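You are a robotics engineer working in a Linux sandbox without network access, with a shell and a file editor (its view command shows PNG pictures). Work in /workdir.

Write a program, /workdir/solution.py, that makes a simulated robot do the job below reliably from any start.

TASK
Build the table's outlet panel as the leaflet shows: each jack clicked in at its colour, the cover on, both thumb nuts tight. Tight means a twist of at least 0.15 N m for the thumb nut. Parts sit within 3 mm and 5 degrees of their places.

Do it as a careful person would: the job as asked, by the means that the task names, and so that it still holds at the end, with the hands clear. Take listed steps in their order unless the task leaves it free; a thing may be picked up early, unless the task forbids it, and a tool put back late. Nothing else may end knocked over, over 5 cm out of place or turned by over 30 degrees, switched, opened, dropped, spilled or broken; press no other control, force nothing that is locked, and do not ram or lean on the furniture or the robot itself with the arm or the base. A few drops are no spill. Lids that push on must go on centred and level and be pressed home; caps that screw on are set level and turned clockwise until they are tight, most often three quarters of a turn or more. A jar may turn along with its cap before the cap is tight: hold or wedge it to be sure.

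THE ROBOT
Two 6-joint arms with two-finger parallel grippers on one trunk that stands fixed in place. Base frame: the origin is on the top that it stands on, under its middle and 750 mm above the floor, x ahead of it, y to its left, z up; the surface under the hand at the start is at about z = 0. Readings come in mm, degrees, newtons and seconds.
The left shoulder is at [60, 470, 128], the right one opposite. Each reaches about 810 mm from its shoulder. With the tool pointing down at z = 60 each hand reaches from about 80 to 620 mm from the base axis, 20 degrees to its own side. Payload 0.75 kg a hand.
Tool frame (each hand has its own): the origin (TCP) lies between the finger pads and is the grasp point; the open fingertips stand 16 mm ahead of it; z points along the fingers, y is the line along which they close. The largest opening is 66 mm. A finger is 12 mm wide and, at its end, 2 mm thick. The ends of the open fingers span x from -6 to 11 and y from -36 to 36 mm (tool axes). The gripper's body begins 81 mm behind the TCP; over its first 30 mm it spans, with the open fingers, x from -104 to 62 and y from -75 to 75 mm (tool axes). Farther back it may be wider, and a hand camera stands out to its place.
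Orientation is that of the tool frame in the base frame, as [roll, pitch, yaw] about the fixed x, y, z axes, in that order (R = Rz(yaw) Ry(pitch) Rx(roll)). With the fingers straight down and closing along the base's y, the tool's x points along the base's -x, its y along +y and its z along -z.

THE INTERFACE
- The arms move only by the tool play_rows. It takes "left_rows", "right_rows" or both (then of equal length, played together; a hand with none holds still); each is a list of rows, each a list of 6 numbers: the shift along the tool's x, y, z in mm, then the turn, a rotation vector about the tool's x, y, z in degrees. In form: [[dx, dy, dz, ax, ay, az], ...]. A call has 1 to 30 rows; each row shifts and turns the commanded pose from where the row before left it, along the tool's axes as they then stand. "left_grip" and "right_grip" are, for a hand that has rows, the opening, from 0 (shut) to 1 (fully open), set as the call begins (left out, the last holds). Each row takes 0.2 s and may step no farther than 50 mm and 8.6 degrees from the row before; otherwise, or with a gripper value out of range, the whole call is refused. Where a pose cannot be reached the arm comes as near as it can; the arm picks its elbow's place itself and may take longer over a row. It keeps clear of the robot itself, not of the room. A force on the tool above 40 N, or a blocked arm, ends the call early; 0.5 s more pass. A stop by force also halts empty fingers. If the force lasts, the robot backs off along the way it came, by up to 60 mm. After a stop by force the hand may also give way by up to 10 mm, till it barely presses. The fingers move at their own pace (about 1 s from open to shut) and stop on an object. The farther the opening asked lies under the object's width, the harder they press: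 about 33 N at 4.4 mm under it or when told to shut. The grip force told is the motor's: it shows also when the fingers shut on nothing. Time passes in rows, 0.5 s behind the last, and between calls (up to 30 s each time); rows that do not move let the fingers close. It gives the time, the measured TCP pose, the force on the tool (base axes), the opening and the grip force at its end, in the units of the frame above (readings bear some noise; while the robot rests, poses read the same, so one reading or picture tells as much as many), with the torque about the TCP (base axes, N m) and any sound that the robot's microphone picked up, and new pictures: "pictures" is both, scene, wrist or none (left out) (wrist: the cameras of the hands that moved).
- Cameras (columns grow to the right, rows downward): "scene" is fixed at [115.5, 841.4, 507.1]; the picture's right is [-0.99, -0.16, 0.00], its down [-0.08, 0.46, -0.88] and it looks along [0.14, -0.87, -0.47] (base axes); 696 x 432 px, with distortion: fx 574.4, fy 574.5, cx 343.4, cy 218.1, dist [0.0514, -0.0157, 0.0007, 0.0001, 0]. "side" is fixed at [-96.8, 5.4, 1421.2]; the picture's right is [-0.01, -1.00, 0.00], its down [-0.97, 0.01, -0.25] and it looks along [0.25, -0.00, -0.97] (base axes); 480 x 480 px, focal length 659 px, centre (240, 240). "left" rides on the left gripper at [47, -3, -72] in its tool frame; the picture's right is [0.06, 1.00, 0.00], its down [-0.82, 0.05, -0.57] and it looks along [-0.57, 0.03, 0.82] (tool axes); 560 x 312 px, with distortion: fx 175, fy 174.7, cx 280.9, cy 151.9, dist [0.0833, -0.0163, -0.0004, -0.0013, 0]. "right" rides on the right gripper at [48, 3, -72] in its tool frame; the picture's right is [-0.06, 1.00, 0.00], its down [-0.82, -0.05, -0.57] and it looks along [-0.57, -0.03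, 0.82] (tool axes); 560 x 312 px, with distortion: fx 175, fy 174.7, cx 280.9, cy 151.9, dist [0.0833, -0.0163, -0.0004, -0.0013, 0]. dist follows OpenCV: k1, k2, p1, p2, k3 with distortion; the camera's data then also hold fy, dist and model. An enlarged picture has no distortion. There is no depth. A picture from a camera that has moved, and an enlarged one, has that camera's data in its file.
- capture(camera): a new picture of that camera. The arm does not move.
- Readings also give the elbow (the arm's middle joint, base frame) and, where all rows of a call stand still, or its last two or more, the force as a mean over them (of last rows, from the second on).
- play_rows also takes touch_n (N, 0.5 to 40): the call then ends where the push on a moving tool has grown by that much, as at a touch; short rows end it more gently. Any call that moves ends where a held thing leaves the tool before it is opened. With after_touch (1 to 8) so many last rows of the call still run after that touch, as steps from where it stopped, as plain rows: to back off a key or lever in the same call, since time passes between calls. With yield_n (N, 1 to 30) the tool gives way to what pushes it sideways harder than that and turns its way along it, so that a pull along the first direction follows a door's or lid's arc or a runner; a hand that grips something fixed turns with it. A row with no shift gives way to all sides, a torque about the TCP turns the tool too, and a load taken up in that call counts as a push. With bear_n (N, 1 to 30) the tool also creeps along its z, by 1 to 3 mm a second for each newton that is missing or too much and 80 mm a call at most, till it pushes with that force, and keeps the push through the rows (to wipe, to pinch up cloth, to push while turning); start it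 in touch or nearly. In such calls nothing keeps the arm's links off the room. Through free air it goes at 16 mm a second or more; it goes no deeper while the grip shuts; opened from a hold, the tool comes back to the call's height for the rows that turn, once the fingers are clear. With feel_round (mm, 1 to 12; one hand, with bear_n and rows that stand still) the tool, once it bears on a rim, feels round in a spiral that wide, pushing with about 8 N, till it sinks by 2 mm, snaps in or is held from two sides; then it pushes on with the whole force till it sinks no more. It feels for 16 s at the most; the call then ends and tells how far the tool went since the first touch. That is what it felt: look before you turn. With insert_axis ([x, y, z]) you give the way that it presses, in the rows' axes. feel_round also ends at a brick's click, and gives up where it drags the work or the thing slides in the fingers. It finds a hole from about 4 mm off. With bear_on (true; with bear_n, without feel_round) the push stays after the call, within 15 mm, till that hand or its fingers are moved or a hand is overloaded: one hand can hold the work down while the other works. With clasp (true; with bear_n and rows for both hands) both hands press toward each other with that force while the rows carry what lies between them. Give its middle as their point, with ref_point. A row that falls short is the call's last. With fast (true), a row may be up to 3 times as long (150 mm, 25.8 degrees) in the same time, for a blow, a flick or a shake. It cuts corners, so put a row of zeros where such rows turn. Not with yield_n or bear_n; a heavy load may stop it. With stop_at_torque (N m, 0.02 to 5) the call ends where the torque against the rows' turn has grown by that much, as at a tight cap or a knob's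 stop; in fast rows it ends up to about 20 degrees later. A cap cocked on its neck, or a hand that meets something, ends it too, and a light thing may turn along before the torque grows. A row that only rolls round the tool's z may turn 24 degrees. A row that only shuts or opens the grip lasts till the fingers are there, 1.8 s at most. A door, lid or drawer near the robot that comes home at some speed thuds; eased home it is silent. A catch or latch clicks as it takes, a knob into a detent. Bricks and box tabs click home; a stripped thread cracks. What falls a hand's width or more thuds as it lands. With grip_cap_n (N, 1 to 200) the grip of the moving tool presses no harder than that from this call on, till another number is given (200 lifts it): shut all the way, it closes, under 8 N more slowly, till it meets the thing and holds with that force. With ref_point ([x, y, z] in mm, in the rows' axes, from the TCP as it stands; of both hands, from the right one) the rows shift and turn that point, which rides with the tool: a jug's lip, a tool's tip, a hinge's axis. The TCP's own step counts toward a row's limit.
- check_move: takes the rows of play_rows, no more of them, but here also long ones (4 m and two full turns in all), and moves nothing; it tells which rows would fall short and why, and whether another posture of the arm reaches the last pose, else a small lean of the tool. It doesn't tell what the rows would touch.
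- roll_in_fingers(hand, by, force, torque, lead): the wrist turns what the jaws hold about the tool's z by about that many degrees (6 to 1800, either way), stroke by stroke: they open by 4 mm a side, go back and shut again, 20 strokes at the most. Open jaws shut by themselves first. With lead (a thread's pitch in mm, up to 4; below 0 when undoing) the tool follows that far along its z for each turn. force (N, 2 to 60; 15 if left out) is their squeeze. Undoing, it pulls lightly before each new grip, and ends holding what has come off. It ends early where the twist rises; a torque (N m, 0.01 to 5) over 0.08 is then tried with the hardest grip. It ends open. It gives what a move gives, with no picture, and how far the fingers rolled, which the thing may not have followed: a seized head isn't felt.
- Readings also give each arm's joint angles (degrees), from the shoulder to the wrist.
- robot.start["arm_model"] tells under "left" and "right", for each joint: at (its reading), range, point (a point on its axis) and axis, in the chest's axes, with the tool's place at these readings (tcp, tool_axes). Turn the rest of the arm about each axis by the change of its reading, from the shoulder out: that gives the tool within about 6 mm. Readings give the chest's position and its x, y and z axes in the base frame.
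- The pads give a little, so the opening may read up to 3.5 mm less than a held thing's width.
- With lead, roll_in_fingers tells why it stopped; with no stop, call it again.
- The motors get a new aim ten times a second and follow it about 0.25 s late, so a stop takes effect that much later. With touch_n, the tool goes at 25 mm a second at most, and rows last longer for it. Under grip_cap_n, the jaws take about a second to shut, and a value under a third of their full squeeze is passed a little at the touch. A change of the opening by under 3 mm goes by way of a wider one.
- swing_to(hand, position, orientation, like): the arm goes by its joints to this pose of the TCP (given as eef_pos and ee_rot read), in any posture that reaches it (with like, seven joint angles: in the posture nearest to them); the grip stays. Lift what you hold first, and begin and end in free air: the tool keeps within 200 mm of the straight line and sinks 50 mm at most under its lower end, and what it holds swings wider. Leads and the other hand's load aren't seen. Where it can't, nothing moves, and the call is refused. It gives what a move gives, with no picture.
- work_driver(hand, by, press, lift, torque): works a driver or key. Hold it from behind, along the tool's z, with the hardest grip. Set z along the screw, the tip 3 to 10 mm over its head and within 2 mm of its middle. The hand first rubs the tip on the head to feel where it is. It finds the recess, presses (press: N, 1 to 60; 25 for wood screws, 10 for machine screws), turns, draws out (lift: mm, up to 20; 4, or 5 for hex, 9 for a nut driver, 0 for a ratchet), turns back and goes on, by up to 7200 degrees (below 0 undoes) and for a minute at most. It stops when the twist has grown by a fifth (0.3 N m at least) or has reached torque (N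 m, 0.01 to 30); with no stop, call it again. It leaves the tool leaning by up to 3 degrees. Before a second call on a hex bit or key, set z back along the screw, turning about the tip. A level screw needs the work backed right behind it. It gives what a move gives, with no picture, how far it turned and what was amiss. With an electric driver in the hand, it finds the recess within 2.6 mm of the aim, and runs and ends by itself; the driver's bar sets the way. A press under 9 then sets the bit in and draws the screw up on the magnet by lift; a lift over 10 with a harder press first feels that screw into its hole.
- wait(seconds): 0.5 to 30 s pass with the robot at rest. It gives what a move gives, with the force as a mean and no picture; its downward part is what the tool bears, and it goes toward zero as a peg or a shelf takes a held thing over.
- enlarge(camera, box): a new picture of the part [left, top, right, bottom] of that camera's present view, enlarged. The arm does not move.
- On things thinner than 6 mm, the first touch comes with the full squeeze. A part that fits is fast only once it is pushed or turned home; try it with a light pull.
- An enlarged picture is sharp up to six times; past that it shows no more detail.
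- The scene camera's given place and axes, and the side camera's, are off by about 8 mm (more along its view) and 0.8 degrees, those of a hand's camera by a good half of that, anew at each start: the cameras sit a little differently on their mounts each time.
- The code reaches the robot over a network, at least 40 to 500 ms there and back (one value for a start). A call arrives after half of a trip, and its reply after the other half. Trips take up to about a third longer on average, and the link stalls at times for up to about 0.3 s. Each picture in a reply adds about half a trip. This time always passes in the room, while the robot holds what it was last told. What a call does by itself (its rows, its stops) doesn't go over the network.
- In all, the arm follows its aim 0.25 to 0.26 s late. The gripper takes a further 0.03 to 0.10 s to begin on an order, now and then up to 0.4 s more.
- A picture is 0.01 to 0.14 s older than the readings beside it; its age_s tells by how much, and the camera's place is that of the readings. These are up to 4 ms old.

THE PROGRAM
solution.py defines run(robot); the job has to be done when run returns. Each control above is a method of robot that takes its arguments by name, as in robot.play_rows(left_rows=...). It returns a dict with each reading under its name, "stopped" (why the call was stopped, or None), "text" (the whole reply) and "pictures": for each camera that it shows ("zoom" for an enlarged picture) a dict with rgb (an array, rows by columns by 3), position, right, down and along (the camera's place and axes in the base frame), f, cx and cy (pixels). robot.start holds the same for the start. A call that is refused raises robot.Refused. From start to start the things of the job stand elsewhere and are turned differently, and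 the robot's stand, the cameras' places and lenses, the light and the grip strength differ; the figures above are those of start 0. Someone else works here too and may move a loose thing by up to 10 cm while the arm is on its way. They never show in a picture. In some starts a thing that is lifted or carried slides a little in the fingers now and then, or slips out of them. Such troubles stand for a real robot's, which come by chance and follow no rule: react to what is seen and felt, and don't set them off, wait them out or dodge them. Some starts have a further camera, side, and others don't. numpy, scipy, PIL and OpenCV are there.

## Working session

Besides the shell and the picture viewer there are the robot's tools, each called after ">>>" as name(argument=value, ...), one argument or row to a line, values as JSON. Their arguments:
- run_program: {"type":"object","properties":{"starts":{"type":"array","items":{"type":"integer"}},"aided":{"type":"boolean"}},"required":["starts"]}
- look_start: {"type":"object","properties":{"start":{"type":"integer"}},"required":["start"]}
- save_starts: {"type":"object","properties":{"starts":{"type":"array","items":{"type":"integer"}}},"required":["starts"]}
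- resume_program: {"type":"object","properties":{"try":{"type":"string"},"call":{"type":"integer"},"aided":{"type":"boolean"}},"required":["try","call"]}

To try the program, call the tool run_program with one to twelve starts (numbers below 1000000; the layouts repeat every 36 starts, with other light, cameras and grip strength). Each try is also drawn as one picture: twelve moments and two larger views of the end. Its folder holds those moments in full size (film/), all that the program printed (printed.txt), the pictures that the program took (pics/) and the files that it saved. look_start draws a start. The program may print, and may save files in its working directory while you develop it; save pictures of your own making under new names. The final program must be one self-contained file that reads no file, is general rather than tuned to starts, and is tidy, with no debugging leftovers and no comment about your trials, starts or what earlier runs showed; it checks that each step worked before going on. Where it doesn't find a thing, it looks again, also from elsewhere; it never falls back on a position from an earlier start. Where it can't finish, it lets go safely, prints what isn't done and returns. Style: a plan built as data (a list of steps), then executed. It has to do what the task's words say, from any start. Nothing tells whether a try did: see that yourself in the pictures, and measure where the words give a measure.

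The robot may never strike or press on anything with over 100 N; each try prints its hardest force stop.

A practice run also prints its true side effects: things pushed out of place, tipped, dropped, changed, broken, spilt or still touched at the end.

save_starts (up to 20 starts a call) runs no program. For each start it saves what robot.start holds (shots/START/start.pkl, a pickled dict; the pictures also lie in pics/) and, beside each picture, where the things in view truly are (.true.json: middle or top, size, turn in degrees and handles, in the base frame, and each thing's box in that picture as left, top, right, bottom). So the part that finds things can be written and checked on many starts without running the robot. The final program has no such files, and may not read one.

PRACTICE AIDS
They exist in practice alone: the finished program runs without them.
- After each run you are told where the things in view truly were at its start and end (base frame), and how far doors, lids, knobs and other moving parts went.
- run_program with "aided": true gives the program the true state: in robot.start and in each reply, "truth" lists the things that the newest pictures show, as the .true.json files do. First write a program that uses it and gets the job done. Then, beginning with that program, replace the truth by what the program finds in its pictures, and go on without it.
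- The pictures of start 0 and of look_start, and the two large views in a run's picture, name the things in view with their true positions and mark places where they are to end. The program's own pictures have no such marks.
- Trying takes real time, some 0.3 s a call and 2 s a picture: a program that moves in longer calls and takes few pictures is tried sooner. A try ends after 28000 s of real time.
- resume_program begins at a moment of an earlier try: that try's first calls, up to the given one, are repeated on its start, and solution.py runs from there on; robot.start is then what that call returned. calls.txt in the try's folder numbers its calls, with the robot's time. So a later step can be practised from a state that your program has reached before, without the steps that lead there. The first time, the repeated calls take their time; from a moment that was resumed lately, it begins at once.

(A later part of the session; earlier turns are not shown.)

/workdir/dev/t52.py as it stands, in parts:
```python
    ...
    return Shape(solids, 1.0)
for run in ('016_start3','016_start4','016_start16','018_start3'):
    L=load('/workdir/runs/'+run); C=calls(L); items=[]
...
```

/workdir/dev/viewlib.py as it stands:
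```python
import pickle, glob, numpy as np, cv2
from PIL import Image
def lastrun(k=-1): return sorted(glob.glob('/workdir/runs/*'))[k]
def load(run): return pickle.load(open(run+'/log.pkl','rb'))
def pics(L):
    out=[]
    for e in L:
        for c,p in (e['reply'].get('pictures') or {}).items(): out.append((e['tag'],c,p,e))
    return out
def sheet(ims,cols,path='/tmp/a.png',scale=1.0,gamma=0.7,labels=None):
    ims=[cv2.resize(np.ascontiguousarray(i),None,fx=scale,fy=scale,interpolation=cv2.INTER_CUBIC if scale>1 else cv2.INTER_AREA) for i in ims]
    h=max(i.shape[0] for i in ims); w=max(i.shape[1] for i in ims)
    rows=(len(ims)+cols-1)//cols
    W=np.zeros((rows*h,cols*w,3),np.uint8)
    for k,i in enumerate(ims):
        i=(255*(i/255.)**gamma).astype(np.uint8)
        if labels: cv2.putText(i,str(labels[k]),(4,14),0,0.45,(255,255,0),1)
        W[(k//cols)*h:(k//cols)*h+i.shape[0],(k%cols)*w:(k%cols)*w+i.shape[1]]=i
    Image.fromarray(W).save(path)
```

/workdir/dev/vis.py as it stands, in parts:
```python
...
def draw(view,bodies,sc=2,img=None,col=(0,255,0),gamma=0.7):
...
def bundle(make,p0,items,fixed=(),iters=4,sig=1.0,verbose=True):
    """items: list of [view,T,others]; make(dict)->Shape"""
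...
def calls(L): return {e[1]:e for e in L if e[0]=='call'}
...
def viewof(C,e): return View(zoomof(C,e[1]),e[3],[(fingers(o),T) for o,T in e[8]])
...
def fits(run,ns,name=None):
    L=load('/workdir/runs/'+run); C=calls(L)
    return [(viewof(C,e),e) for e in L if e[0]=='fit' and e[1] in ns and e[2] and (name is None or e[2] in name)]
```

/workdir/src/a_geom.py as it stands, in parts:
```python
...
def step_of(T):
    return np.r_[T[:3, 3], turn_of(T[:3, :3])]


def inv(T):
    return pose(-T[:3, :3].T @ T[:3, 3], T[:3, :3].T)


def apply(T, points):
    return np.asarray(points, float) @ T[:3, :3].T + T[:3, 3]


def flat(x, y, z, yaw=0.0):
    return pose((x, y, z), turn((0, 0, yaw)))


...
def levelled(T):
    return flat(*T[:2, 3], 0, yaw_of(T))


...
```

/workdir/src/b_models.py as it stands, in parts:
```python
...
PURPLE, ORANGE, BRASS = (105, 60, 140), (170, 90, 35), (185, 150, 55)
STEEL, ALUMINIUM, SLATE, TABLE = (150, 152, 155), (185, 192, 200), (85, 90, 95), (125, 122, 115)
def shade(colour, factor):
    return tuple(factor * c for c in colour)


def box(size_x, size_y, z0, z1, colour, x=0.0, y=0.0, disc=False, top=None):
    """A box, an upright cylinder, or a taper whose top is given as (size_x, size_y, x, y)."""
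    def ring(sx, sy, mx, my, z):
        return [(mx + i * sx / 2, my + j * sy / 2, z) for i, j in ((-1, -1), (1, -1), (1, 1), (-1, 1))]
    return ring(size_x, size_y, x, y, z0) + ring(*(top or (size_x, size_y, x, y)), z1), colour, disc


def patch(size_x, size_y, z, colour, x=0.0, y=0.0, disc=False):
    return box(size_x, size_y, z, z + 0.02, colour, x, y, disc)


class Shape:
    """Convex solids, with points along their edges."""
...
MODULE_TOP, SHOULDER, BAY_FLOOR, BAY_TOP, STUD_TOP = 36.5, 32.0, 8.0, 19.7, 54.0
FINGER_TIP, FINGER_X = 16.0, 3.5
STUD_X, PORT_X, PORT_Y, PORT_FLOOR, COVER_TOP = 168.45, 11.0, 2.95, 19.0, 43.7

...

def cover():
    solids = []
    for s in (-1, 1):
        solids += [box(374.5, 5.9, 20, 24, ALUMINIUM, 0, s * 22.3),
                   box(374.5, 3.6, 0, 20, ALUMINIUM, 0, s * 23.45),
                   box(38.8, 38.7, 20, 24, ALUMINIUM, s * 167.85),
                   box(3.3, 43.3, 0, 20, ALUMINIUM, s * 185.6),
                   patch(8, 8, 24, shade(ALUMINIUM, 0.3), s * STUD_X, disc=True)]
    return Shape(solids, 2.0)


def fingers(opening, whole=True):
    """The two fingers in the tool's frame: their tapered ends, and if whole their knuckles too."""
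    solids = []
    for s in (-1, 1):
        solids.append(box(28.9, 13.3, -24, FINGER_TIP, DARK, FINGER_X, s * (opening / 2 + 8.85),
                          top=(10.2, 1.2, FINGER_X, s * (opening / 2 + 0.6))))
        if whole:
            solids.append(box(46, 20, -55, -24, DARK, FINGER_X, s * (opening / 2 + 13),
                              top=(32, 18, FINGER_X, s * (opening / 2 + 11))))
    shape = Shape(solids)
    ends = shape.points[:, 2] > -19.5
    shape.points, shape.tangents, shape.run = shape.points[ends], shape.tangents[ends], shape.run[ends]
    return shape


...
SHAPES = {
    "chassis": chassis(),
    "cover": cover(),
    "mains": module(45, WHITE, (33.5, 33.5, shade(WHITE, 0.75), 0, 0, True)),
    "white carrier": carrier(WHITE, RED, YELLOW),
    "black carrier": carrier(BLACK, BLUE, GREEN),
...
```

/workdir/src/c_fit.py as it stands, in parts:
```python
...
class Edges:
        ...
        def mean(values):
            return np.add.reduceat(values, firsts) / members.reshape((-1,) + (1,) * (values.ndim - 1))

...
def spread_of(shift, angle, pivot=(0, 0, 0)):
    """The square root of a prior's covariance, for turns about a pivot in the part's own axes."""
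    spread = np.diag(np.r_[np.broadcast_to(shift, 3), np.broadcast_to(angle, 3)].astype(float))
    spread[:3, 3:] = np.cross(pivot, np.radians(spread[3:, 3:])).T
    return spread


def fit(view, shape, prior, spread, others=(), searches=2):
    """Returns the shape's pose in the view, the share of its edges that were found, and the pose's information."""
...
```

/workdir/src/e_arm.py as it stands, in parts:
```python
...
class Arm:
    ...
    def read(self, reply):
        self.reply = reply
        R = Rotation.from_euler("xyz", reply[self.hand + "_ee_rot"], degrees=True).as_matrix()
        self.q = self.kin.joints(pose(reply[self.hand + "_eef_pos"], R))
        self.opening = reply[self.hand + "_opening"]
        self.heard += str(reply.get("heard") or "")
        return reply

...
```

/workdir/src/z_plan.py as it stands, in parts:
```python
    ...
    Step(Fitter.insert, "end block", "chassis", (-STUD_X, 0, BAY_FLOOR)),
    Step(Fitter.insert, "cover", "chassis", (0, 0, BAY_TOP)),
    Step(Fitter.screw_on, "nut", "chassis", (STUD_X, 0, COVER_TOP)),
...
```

```bash
cd /workdir; awk '$1>=159 && $1<=350' runs/019_start4/notes.txt | grep -E "ROUTE|miss|wide|down|TROUBLE|hold 0.[0-6]" | cut -c1-90 | head -70
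```

```text
159 324 ROUTE end block right -30 41.8 12 True [351.5  98.9]
173 356   wide 0.92 0.87 [-1.4  0.1 -0.2  0.   2.8  0.1]
175 360   miss [-1.2 -0.7 50.8 -0.1 -0.1 -0. ]
177 364   miss [ 0.3  0.4 49.5  0.   0.   0.2]
179 368   miss [ 0.5 -0.7 17.9  0.1  0.1 -0. ]
181 372   miss [-1.  -0.4 16.5 -0.  -0.1 -0.3]
183 377   miss [ 3.2 -1.4 33.5 -0.1 -1.4 -0.2]
185 381   miss [ 0.7  1.2 17.  -0.  -0.6  0.1]
187 385   miss [ 1.1  1.  16.5  0.  -0.   0.4]
189 390   miss [ 0.7  0.3 16.7 -0.  -0.3 -0.2]
190 393 down end block [ 1.2  0.6  9.9 -0.  -0.3 -0.1] [-0.7, -2.5, 8.7] False
197 403   wide 0.91 0.93 [-0.3  0.1 -0.6 -0.   0.8 -0.1]
199 407   miss [-0.7  0.9 50.5 -0.2  0.1  0.5]
201 411   miss [ 1.1 -0.8 17.9  0.   0.1  0. ]
203 415   miss [ 0.8  1.1 19.2 -0.3 -0.5  0.1]
205 420   miss [ 8.3 -7.  45.7 -0.8 -3.  -1. ]
207 424   miss [ 2.4  1.  23.2 -0.6 -1.  -0.3]
209 428   miss [ 6.1 -3.3 44.2 -0.5 -2.3 -0.9]
211 433   miss [ 5.2 -3.5 44.2 -0.4 -2.6 -0.4]
213 437   hold 0.64 [ 0.   0.2 -0.7  0.1  0.1 -0. ]
219 446   wide 0.60 0.83 [-2.4 -0.1 -3.8  0.2  7.8 -0.5]
221 450   miss [ 1.6 -0.6 50.9 -0.1 -0.1  0.1]
223 454   miss [ 0.9  0.4 51.8  0.1 -0.   0.1]
225 458   miss [ 4.4  0.1 21.7 -0.2 -0.5 -0. ]
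227 462   miss [ 5.2  1.1 19.4 -0.2 -1.7  0.2]
229 467   miss [ 7.8 -7.4 41.9 -0.8 -2.5 -0.8]
231 471   miss [ 5.6 -6.3 42.3 -0.7 -2.4 -1.5]
233 476   miss [ 4.2  1.3 24.1 -0.3 -0.9  0. ]
235 480   miss [ 1.8 -5.4 42.3 -0.3 -1.5 -1.3]
237 485   miss [ 2.8 -6.8 42.9 -0.4 -3.  -1.7]
243 493   wide 0.85 0.81 [-0.5  0.4  3.5 -0.  -0.7  0.3]
245 497   miss [ 0.   0.2 48.9  0.1 -0.1  0. ]
247 501   miss [-0.9  0.4 20.4 -0.1 -0.1 -0. ]
249 506   miss [-1.1  0.  19.8 -0.1 -0.3 -0.1]
251 510   miss [-1.1 -1.1 19.2  0.  -0.1 -0. ]
253 515   miss [-1.6 -1.  17.1 -0.1  0.1 -0.2]
255 519   hold 0.40 [-0.7 -0.1  1.5 -0.2 -0.7  0.2]
255 519 TROUBLE the end block does not go in
263 534   wide 0.32 0.29 [ 6.8  0.1 -0.5 -0.   0.7  0. ]
263 534   hold 0.32 [-0.7 -0.1  1.5 -0.2 -0.7  0.2]
278 567 ROUTE end block left 0 41.8 2 True [334.7  81.9]
294 601   wide 0.84 0.85 [ 0.4  0.3 -1.  -0.2  0.5  0.1]
296 606   miss [-0.6 -0.9 51.   0.2  0.1  0.1]
298 610   miss [ 1.5 -0.5 17.1  0.   0.2 -0.1]
300 615   miss [-0.5  0.9 16.4 -0.1  0.2 -0.3]
302 619   miss [-0.5  1.  18.1  0.1  0.   0.3]
304 624   hold 0.53 [ 0.1 -0.  -0.  -0.   0.1  0. ]
310 632   wide 0.25 0.85 [ 0.1  0.1 -5.1 -0.2  0.4  0. ]
312 637   miss [ 1.5  0.2 50.9 -0.1  0.1 -0.3]
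314 641   miss [ 0.8 -0.6 50.3  0.   0.2  0. ]
316 645   miss [-0.1 -0.4 15.6 -0.2  0.   0.2]
317 649 down end block [ 0.9  1.4  9.2  0.4 -0.2 -0.1] [3.1, -5.1, 13.6] False
322 656   wide 0.83 0.82 [-0.2  0.2 -0.2 -0.1  0.6 -0.1]
324 661   miss [ 0.3 -0.5 51.   0.3 -0.1  0. ]
326 666   hold 0.61 [ 0.  -0.1 -0.1 -0.  -0.6 -0. ]
326 666   miss [ 1.2 -0.3 15.5 -0.1  0.1  0.2]
328 670   hold 0.58 [ 0.1 -0.2 -0.2  0.  -0.5 -0. ]
328 670   miss [ 1.1  0.9 16.6  0.  -0.2 -0. ]
330 675   hold 0.57 [ 0.1 -0.2 -0.3  0.  -0.3 -0.1]
336 683   wide 0.49 0.84 [-2.1  0.2  0.2 -0.1  4.7 -0. ]
338 688   miss [ 0.8  1.5 51.6 -0.   0.3 -0.3]
340 692   miss [ 1.4 -1.1 51.3  0.  -0.1 -0.1]
342 696   miss [ 0.2  0.  50.3  0.2 -0.1  0.2]
344 700   miss [-0.6 -0.4 17.1  0.1  0.2  0.1]
346 705 down end block [ 0.7  0.4  0.9  0.1 -0.  -0.3] [2.8, -3.2, 12.2] True
350 711 ROUTE cover right 0 50.5 6 True [343.7 -86.9]
```

```bash
cd /workdir/dev; cat > t53.py <<'E'
from vis import *
CH=SHAPES['chassis']; base=list(zip(CH.corners,CH.colour,CH.disc))
def pan(p):
    solids=list(base); z0=p['foot']; z1=p['top']; W=p['W']; w=p['w']; L=p['L']; l=p['l']
    for s in (-1, 1):
        solids += [box(L, (W-w)/2, z1-p['t'], z1, ALUMINIUM, 0, s * (W+w)/4),
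                   box(L, 3.6, z0, z1-p['t'], ALUMINIUM, 0, s * (W/2-1.8)),
                   box((L-l)/2, w, z1-p['t'], z1, ALUMINIUM, s * (L+l)/4),
                   box(3.3, 43.3, z0, z1-p['t'], ALUMINIUM, s * (L/2-1.65)),
                   patch(p['d'], p['d'], z1, shade(ALUMINIUM, 0.3), s * p['X'], disc=True)]
    return Shape(solids,1.5)
for run in ('019_start4','019_start16','016_start3','016_start16'):
    L=load('/workdir/runs/'+run); C=calls(L); items=[]
    n0=[int(l.split()[0]) for l in open('/workdir/runs/'+run+'/notes.txt') if 'SEATED cover' in l][-1]
    for k,e in enumerate(L):
        if e[0]=='fit' and e[2] is None and e[1]>=n0 and e[5][1]>.7 and (not items or items[-1][4]!=e[1]):
            items.append([viewof(C,e),e[5][0],[(SHAPES[n],T) for n,T in e[7] if n],np.array([.1,.1,.1,10,10,.1]),e[1]])
    items=items[::max(1,len(items)//18)]
    print(run,len(items),end=' ')
    bundle(pan,dict(foot=19.7,top=43.7,t=4.,W=50.5,w=38.7,L=374.5,l=296.9,d=8.,X=168.45),items,iters=5,sig=.7)
E
python3 t53.py
```

```text
019_start4 21 rms 0.33 foot=19.59(0.03) top=42.22(0.03) t=4.00(0.70) W=50.92(0.02) w=39.40(0.02) L=375.51(0.07) l=298.03(0.06) d=8.08(0.05) X=168.82(0.04)
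019_start16 22 rms 0.27 foot=19.48(0.03) top=42.29(0.04) t=4.00(0.70) W=50.91(0.02) w=39.21(0.02) L=373.00(0.08) l=295.83(0.06) d=8.11(0.08) X=167.99(0.06)
016_start3 35 rms 0.25 foot=20.57(0.03) top=42.90(0.03) t=-0.06(0.02) W=51.28(0.02) w=39.71(0.02) L=375.61(0.04) l=296.94(0.05) d=8.52(0.15) X=168.71(0.10)
016_start16 4 rms 0.37 foot=19.66(0.10) top=42.85(0.12) t=2.75(0.41) W=51.00(0.05) w=39.24(0.06) L=372.97(0.32) l=296.36(0.26) d=8.02(0.21) X=168.01(0.20)
```

```bash
cd /workdir; python3 - <<'E'
p='src/b_models.py'; s=open(p).read()
a=s.index('def cover():'); b=s.index('def fingers(')
s=s[:a]+'''def cover():
    solids, top = [], COVER_TOP - COVER_FOOT
    for s in (-1, 1):
        solids += [box(374.4, 5.85, top - 3, top, ALUMINIUM, 0, s * 22.575),
                   box(374.4, 3.85, 0, top - 3, ALUMINIUM, 0, s * 23.575),
                   box(38.8, 39.3, top - 3, top, ALUMINIUM, s * 167.8),
                   box(3.3, 43.3, 0, top - 3, ALUMINIUM, s * 185.55),
                   patch(8.1, 8.1, top, shade(ALUMINIUM, 0.3), s * STUD_X, disc=True)]
    return Shape(solids, 2.0)


'''+s[b:]
s=s.replace("STUD_X, PORT_X, PORT_Y, PORT_FLOOR, COVER_TOP = 168.45, 11.0, 2.95, 19.0, 43.7","STUD_X, PORT_X, PORT_Y, PORT_FLOOR, COVER_FOOT, COVER_TOP = 168.45, 11.0, 2.95, 19.0, 19.5, 42.8")
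open(p,'w').write(s)
p='src/z_plan.py'; s=open(p).read()
s=s.replace('(0, 0, BAY_TOP)','(0, 0, COVER_FOOT)'); open(p,'w').write(s)
E
cd dev; cat > t51.py <<'E'
from vis import *
CH=SHAPES['chassis']; CV=SHAPES['cover']
PAN=Shape(list(zip(CH.corners,CH.colour,CH.disc))+list(zip(CV.corners+(0,0,COVER_FOOT),CV.colour,CV.disc)),1.5)
def nut(p): return Shape([box(14,14,0,3.5,shade(BRASS,.8),disc=True),box(p['D'],p['D'],3.5,p['H'],BRASS,disc=True), patch(p['hole'],p['hole'],p['H'],(30,25,15),disc=True)])
L=load('/workdir/runs/016_start3'); C=calls(L)
sets={1:([559,576,589,602,617,634,647,660],105),-1:([741,754,767,784,799,812,827,840],40)}
for end,(ns,last) in sets.items():
    items=[]; d=[]
    for k,n in enumerate(ns):
        F=[e for e in L if e[0]=='fit' and e[1]==n]; v=viewof(C,F[0]); ch=F[0][5][0]
        h=(last+310*(len(ns)-1-k))/360
        for _ in range(2): ch,f,_=fit(v,PAN,ch,spread_of((1,1,2),(.25,.25,.25),(end*STUD_X,0,100)),[(SHAPES['nut'],ch@flat(end*STUD_X,0,COVER_TOP+h))])
        d.append(np.r_[(ch@flat(end*STUD_X,0,0))[2,3],f])
        items.append([v,ch@flat(end*STUD_X,0,COVER_TOP+h),[],np.array([4,4,1e4,1e4,1e4,1e4])*1e2])
    T0=[i[1].copy() for i in items]; print('panel z',np.mean(d,0),np.std(d,0))
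    p=bundle(nut,dict(D=24.3,H=14.,hole=7.5),items,iters=6,sig=2)
    print(end,np.round(np.mean([step_of(inv(a)@i[1])[:3] for a,i in zip(T0,items)],0),2))
for run in ('019_start4','019_start16'):
    L=load('/workdir/runs/'+run); C=calls(L)
    for l in open('/workdir/runs/'+run+'/notes.txt'):
        if 'RES   down' in l or 'RES   twist' in l:
            n=int(l.split()[0]); F=[e for e in L if e[0]=='fit' and e[1]==n]; v=viewof(C,F[0]); N=F[1][5][0]; ch=F[0][5][0]
            ch,f,_=fit(v,PAN,ch,spread_of((1,1,2),(.25,.25,.25),(STUD_X,0,100)),[(SHAPES['nut'],N)])
            print(run[-2:],l.split()[3],'%.2f'%f,'z %.1f'%(ch@flat(STUD_X,0,0))[2,3],apply(inv(ch),N[:3,3])-(STUD_X,0,54),end='\n' if 'twist' in l else ' | ')
E
python3 t51.py
```

```text
panel z [1.16 0.94] [0.16 0.01]
rms 0.50 D=24.45(0.05) H=15.10(0.05) hole=7.37(0.04)
1 [-0.32 -0.07  0.  ]
panel z [0.94 0.77] [0.35 0.01]
rms 0.34 D=23.98(0.04) H=14.84(0.05) hole=7.53(0.04)
-1 [-0.01 -0.13  0.  ]
t4 down 0.80 z 2.2 [-1.34  0.34 -3.64] | t4 twist 0.92 z 0.8 [ 0.   -1.16 -3.13]
t4 down 0.80 z 2.5 [ 0.04  3.9  -1.13] | t4 twist 0.94 z 0.2 [3.1  3.36 1.04]
t4 down 0.80 z 1.9 [ 0.65  0.81 -0.89] | t4 twist 0.93 z 0.9 [ 0.01 -0.87 -2.13]
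t4 down 0.81 z 2.3 [-1.36  1.27 -1.2 ] | t4 twist 0.91 z 0.3 [-0.29  0.19 -4.81]
t4 down 0.77 z 2.8 [ 2.03  1.39 -2.53] | t4 twist 0.92 z 0.2 [3.52 4.68 0.22]
t4 down 0.76 z 3.1 [ 0.17  3.21 -2.92] | t4 twist 0.91 z 0.6 [3.07 6.58 0.71]
t4 down 0.80 z 5.0 [-0.45 -1.62 -5.5 ] | t4 twist 0.92 z 0.7 [ 0.05  0.82 -5.38]
t4 down 0.80 z 3.4 [-0.19  0.52 -3.13] | t4 twist 0.91 z 0.3 [2.18 4.35 0.6 ]
t4 down 0.82 z 3.5 [ 0.03  0.51 -3.19] | t4 twist 0.91 z 0.8 [1.85 3.64 0.21]
16 down 0.80 z 2.4 [-0.39  0.71 -4.6 ] | 16 twist 0.84 z 0.7 [ 0.35  0.58 -5.15]
16 down 0.82 z 2.1 [-0.39 -0.   -5.41] | 16 twist 0.86 z 0.6 [ 0.13 -0.41 -3.79]
16 down 0.85 z 3.8 [-0.18 -0.42 -3.87] | 16 twist 0.85 z 0.4 [ 0.71  0.54 -5.15]
16 down 0.84 z 3.1 [-0.71  2.67 -0.77] | 16 twist 0.88 z 1.2 [ 3.43  7.42 -0.11]
16 down 0.83 z 3.0 [-0.37  0.3  -4.89] | 16 twist 0.83 z 0.8 [ 0.61  0.15 -4.56]
16 down 0.79 z 3.2 [-1.17  4.07 -1.56] | 16 twist 0.86 z 1.0 [ 1.67  7.44 -0.  ]
16 down 0.81 z 3.2 [-0.04 -0.02 -3.01] | 16 twist 0.85 z 0.3 [ 0.12 -0.17 -3.54]
16 down 0.84 z 3.1 [-2.42  1.11 -1.32] | 16 twist 0.86 z 0.9 [-0.    5.06  1.46]
16 down 0.84 z 3.2 [ 0.31  0.71 -3.79] | 16 twist 0.85 z 0.8 [ 0.73  0.65 -5.23]
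```

```bash
cd /workdir/dev; cat > t54.py <<'E'
from vis import *
CH=SHAPES['chassis']; CV=SHAPES['cover']
PAN=Shape(list(zip(CH.corners,CH.colour,CH.disc))+list(zip(CV.corners+(0,0,COVER_FOOT),CV.colour,CV.disc)),1.5)
ims=[]
for run,n in (('019_start4',583),('019_start16',505)):
    L=load('/workdir/runs/'+run); C=calls(L)
    F=[e for e in L if e[0]=='fit' and e[1]==n]; v=viewof(C,F[0]); N=F[1][5][0]; ch=F[0][5][0]
    ch,f,info=fit(v,PAN,ch,spread_of((1,1,2),(.25,.25,.25),(STUD_X,0,100)),[(SHAPES['nut'],N)])
    print(step_of(inv(levelled(ch))@ch),apply(inv(ch),v.camera[:3,3]))
    ims.append(draw(v,[(PAN,ch),(SHAPES['nut'],N)],sc=2,gamma=.6)[:500])
sheet(ims,1,gamma=1)
E
python3 t54.py
```

```text
[ 0.    0.    0.17 -0.18 -1.15 -0.  ] [165.35  52.55 136.51]
[ 0.    0.   -0.89 -0.57 -1.38 -0.01] [164.2   45.55 135.13]
```

View /tmp/a.png

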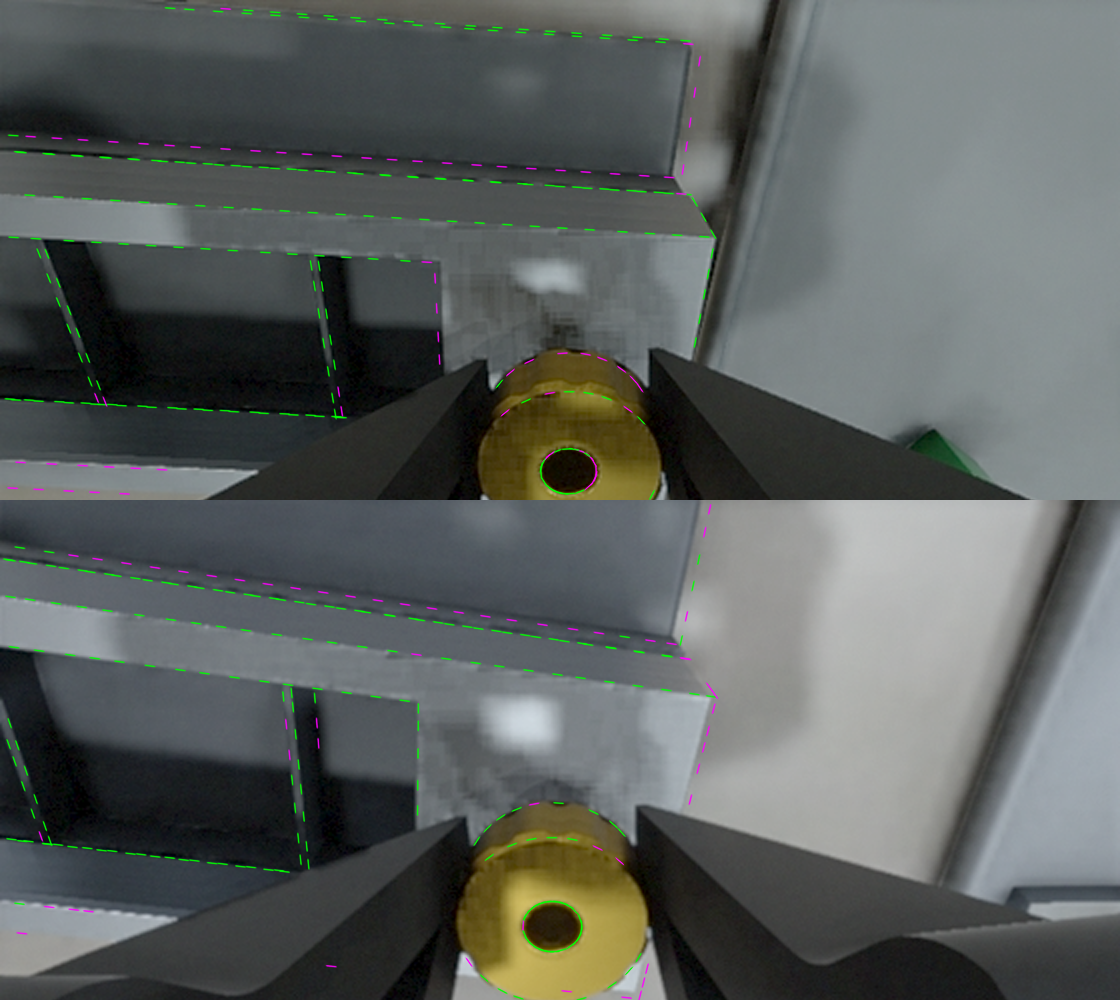

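```bash
cd /workdir/dev; cat > t54.py <<'E'
from vis import *
CH=SHAPES['chassis']; CV=SHAPES['cover']
PAN=Shape(list(zip(CH.corners,CH.colour,CH.disc))+list(zip(CV.corners+(0,0,COVER_FOOT),CV.colour,CV.disc)),1.5)
for run in ('019_start4','019_start16'):
    L=load('/workdir/runs/'+run); C=calls(L); R={'down':[],'twist':[]}
    for l in open('/workdir/runs/'+run+'/notes.txt'):
        if 'RES   down' in l or 'RES   twist' in l:
            n=int(l.split()[0]); F=[e for e in L if e[0]=='fit' and e[1]==n]; v=viewof(C,F[0]); N=F[1][5][0]; row=[]
            for sz in (1,3):
                ch,f,_=fit(v,PAN,levelled(F[0][5][0]),spread_of((1,1,sz),(.25,.25,.25),(STUD_X,0,0)),[(SHAPES['nut'],N)])
                row+=[f,(ch@flat(STUD_X,0,0))[2,3],*step_of(inv(levelled(ch))@ch)[3:5],*(apply(inv(ch),N[:3,3])-(STUD_X,0,54))]
            R[l.split()[3]].append(row)
    for k,r in R.items():
        print(run,k,np.mean(r,0)[[0,1,2,3,7,8,9,10]],np.std(r,0)[[1,8]])
    print(np.array(R['down'])[:,4:7].T)
E
python3 t54.py
```

```text
019_start4 down [ 0.8   2.27  0.06 -0.08  0.8   2.46  0.03 -0.16] [0.59 0.63]
019_start4 twist [ 0.9   0.89 -0.35  0.15  0.9   0.97 -0.35  0.07] [0.12 0.13]
[[-1.37  0.04  0.61 -1.55  2.04  0.18 -1.03 -1.   -0.76]
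 [ 0.47  4.07  0.96  1.48  1.52  3.41 -1.28  0.84  0.86]
 [-3.45 -0.62 -0.64 -0.66 -2.08 -2.26 -4.28 -2.09 -2.03]]
019_start16 down [ 0.74  0.54 -0.11 -0.08  0.76  0.7  -0.12 -0.15] [0.29 0.35]
019_start16 twist [ 0.84  0.37  0.18 -0.01  0.84  0.4   0.18 -0.02] [0.24 0.26]
[[-0.22 -0.18 -0.26 -0.94 -0.37 -1.21 -0.08 -2.58  0.15]
 [ 1.25  0.5   0.23  3.37  0.95  4.81  0.65  1.8   1.42]
 [-2.55 -3.61 -1.41  1.83 -2.44  0.93 -0.33  1.21 -0.99]]
```

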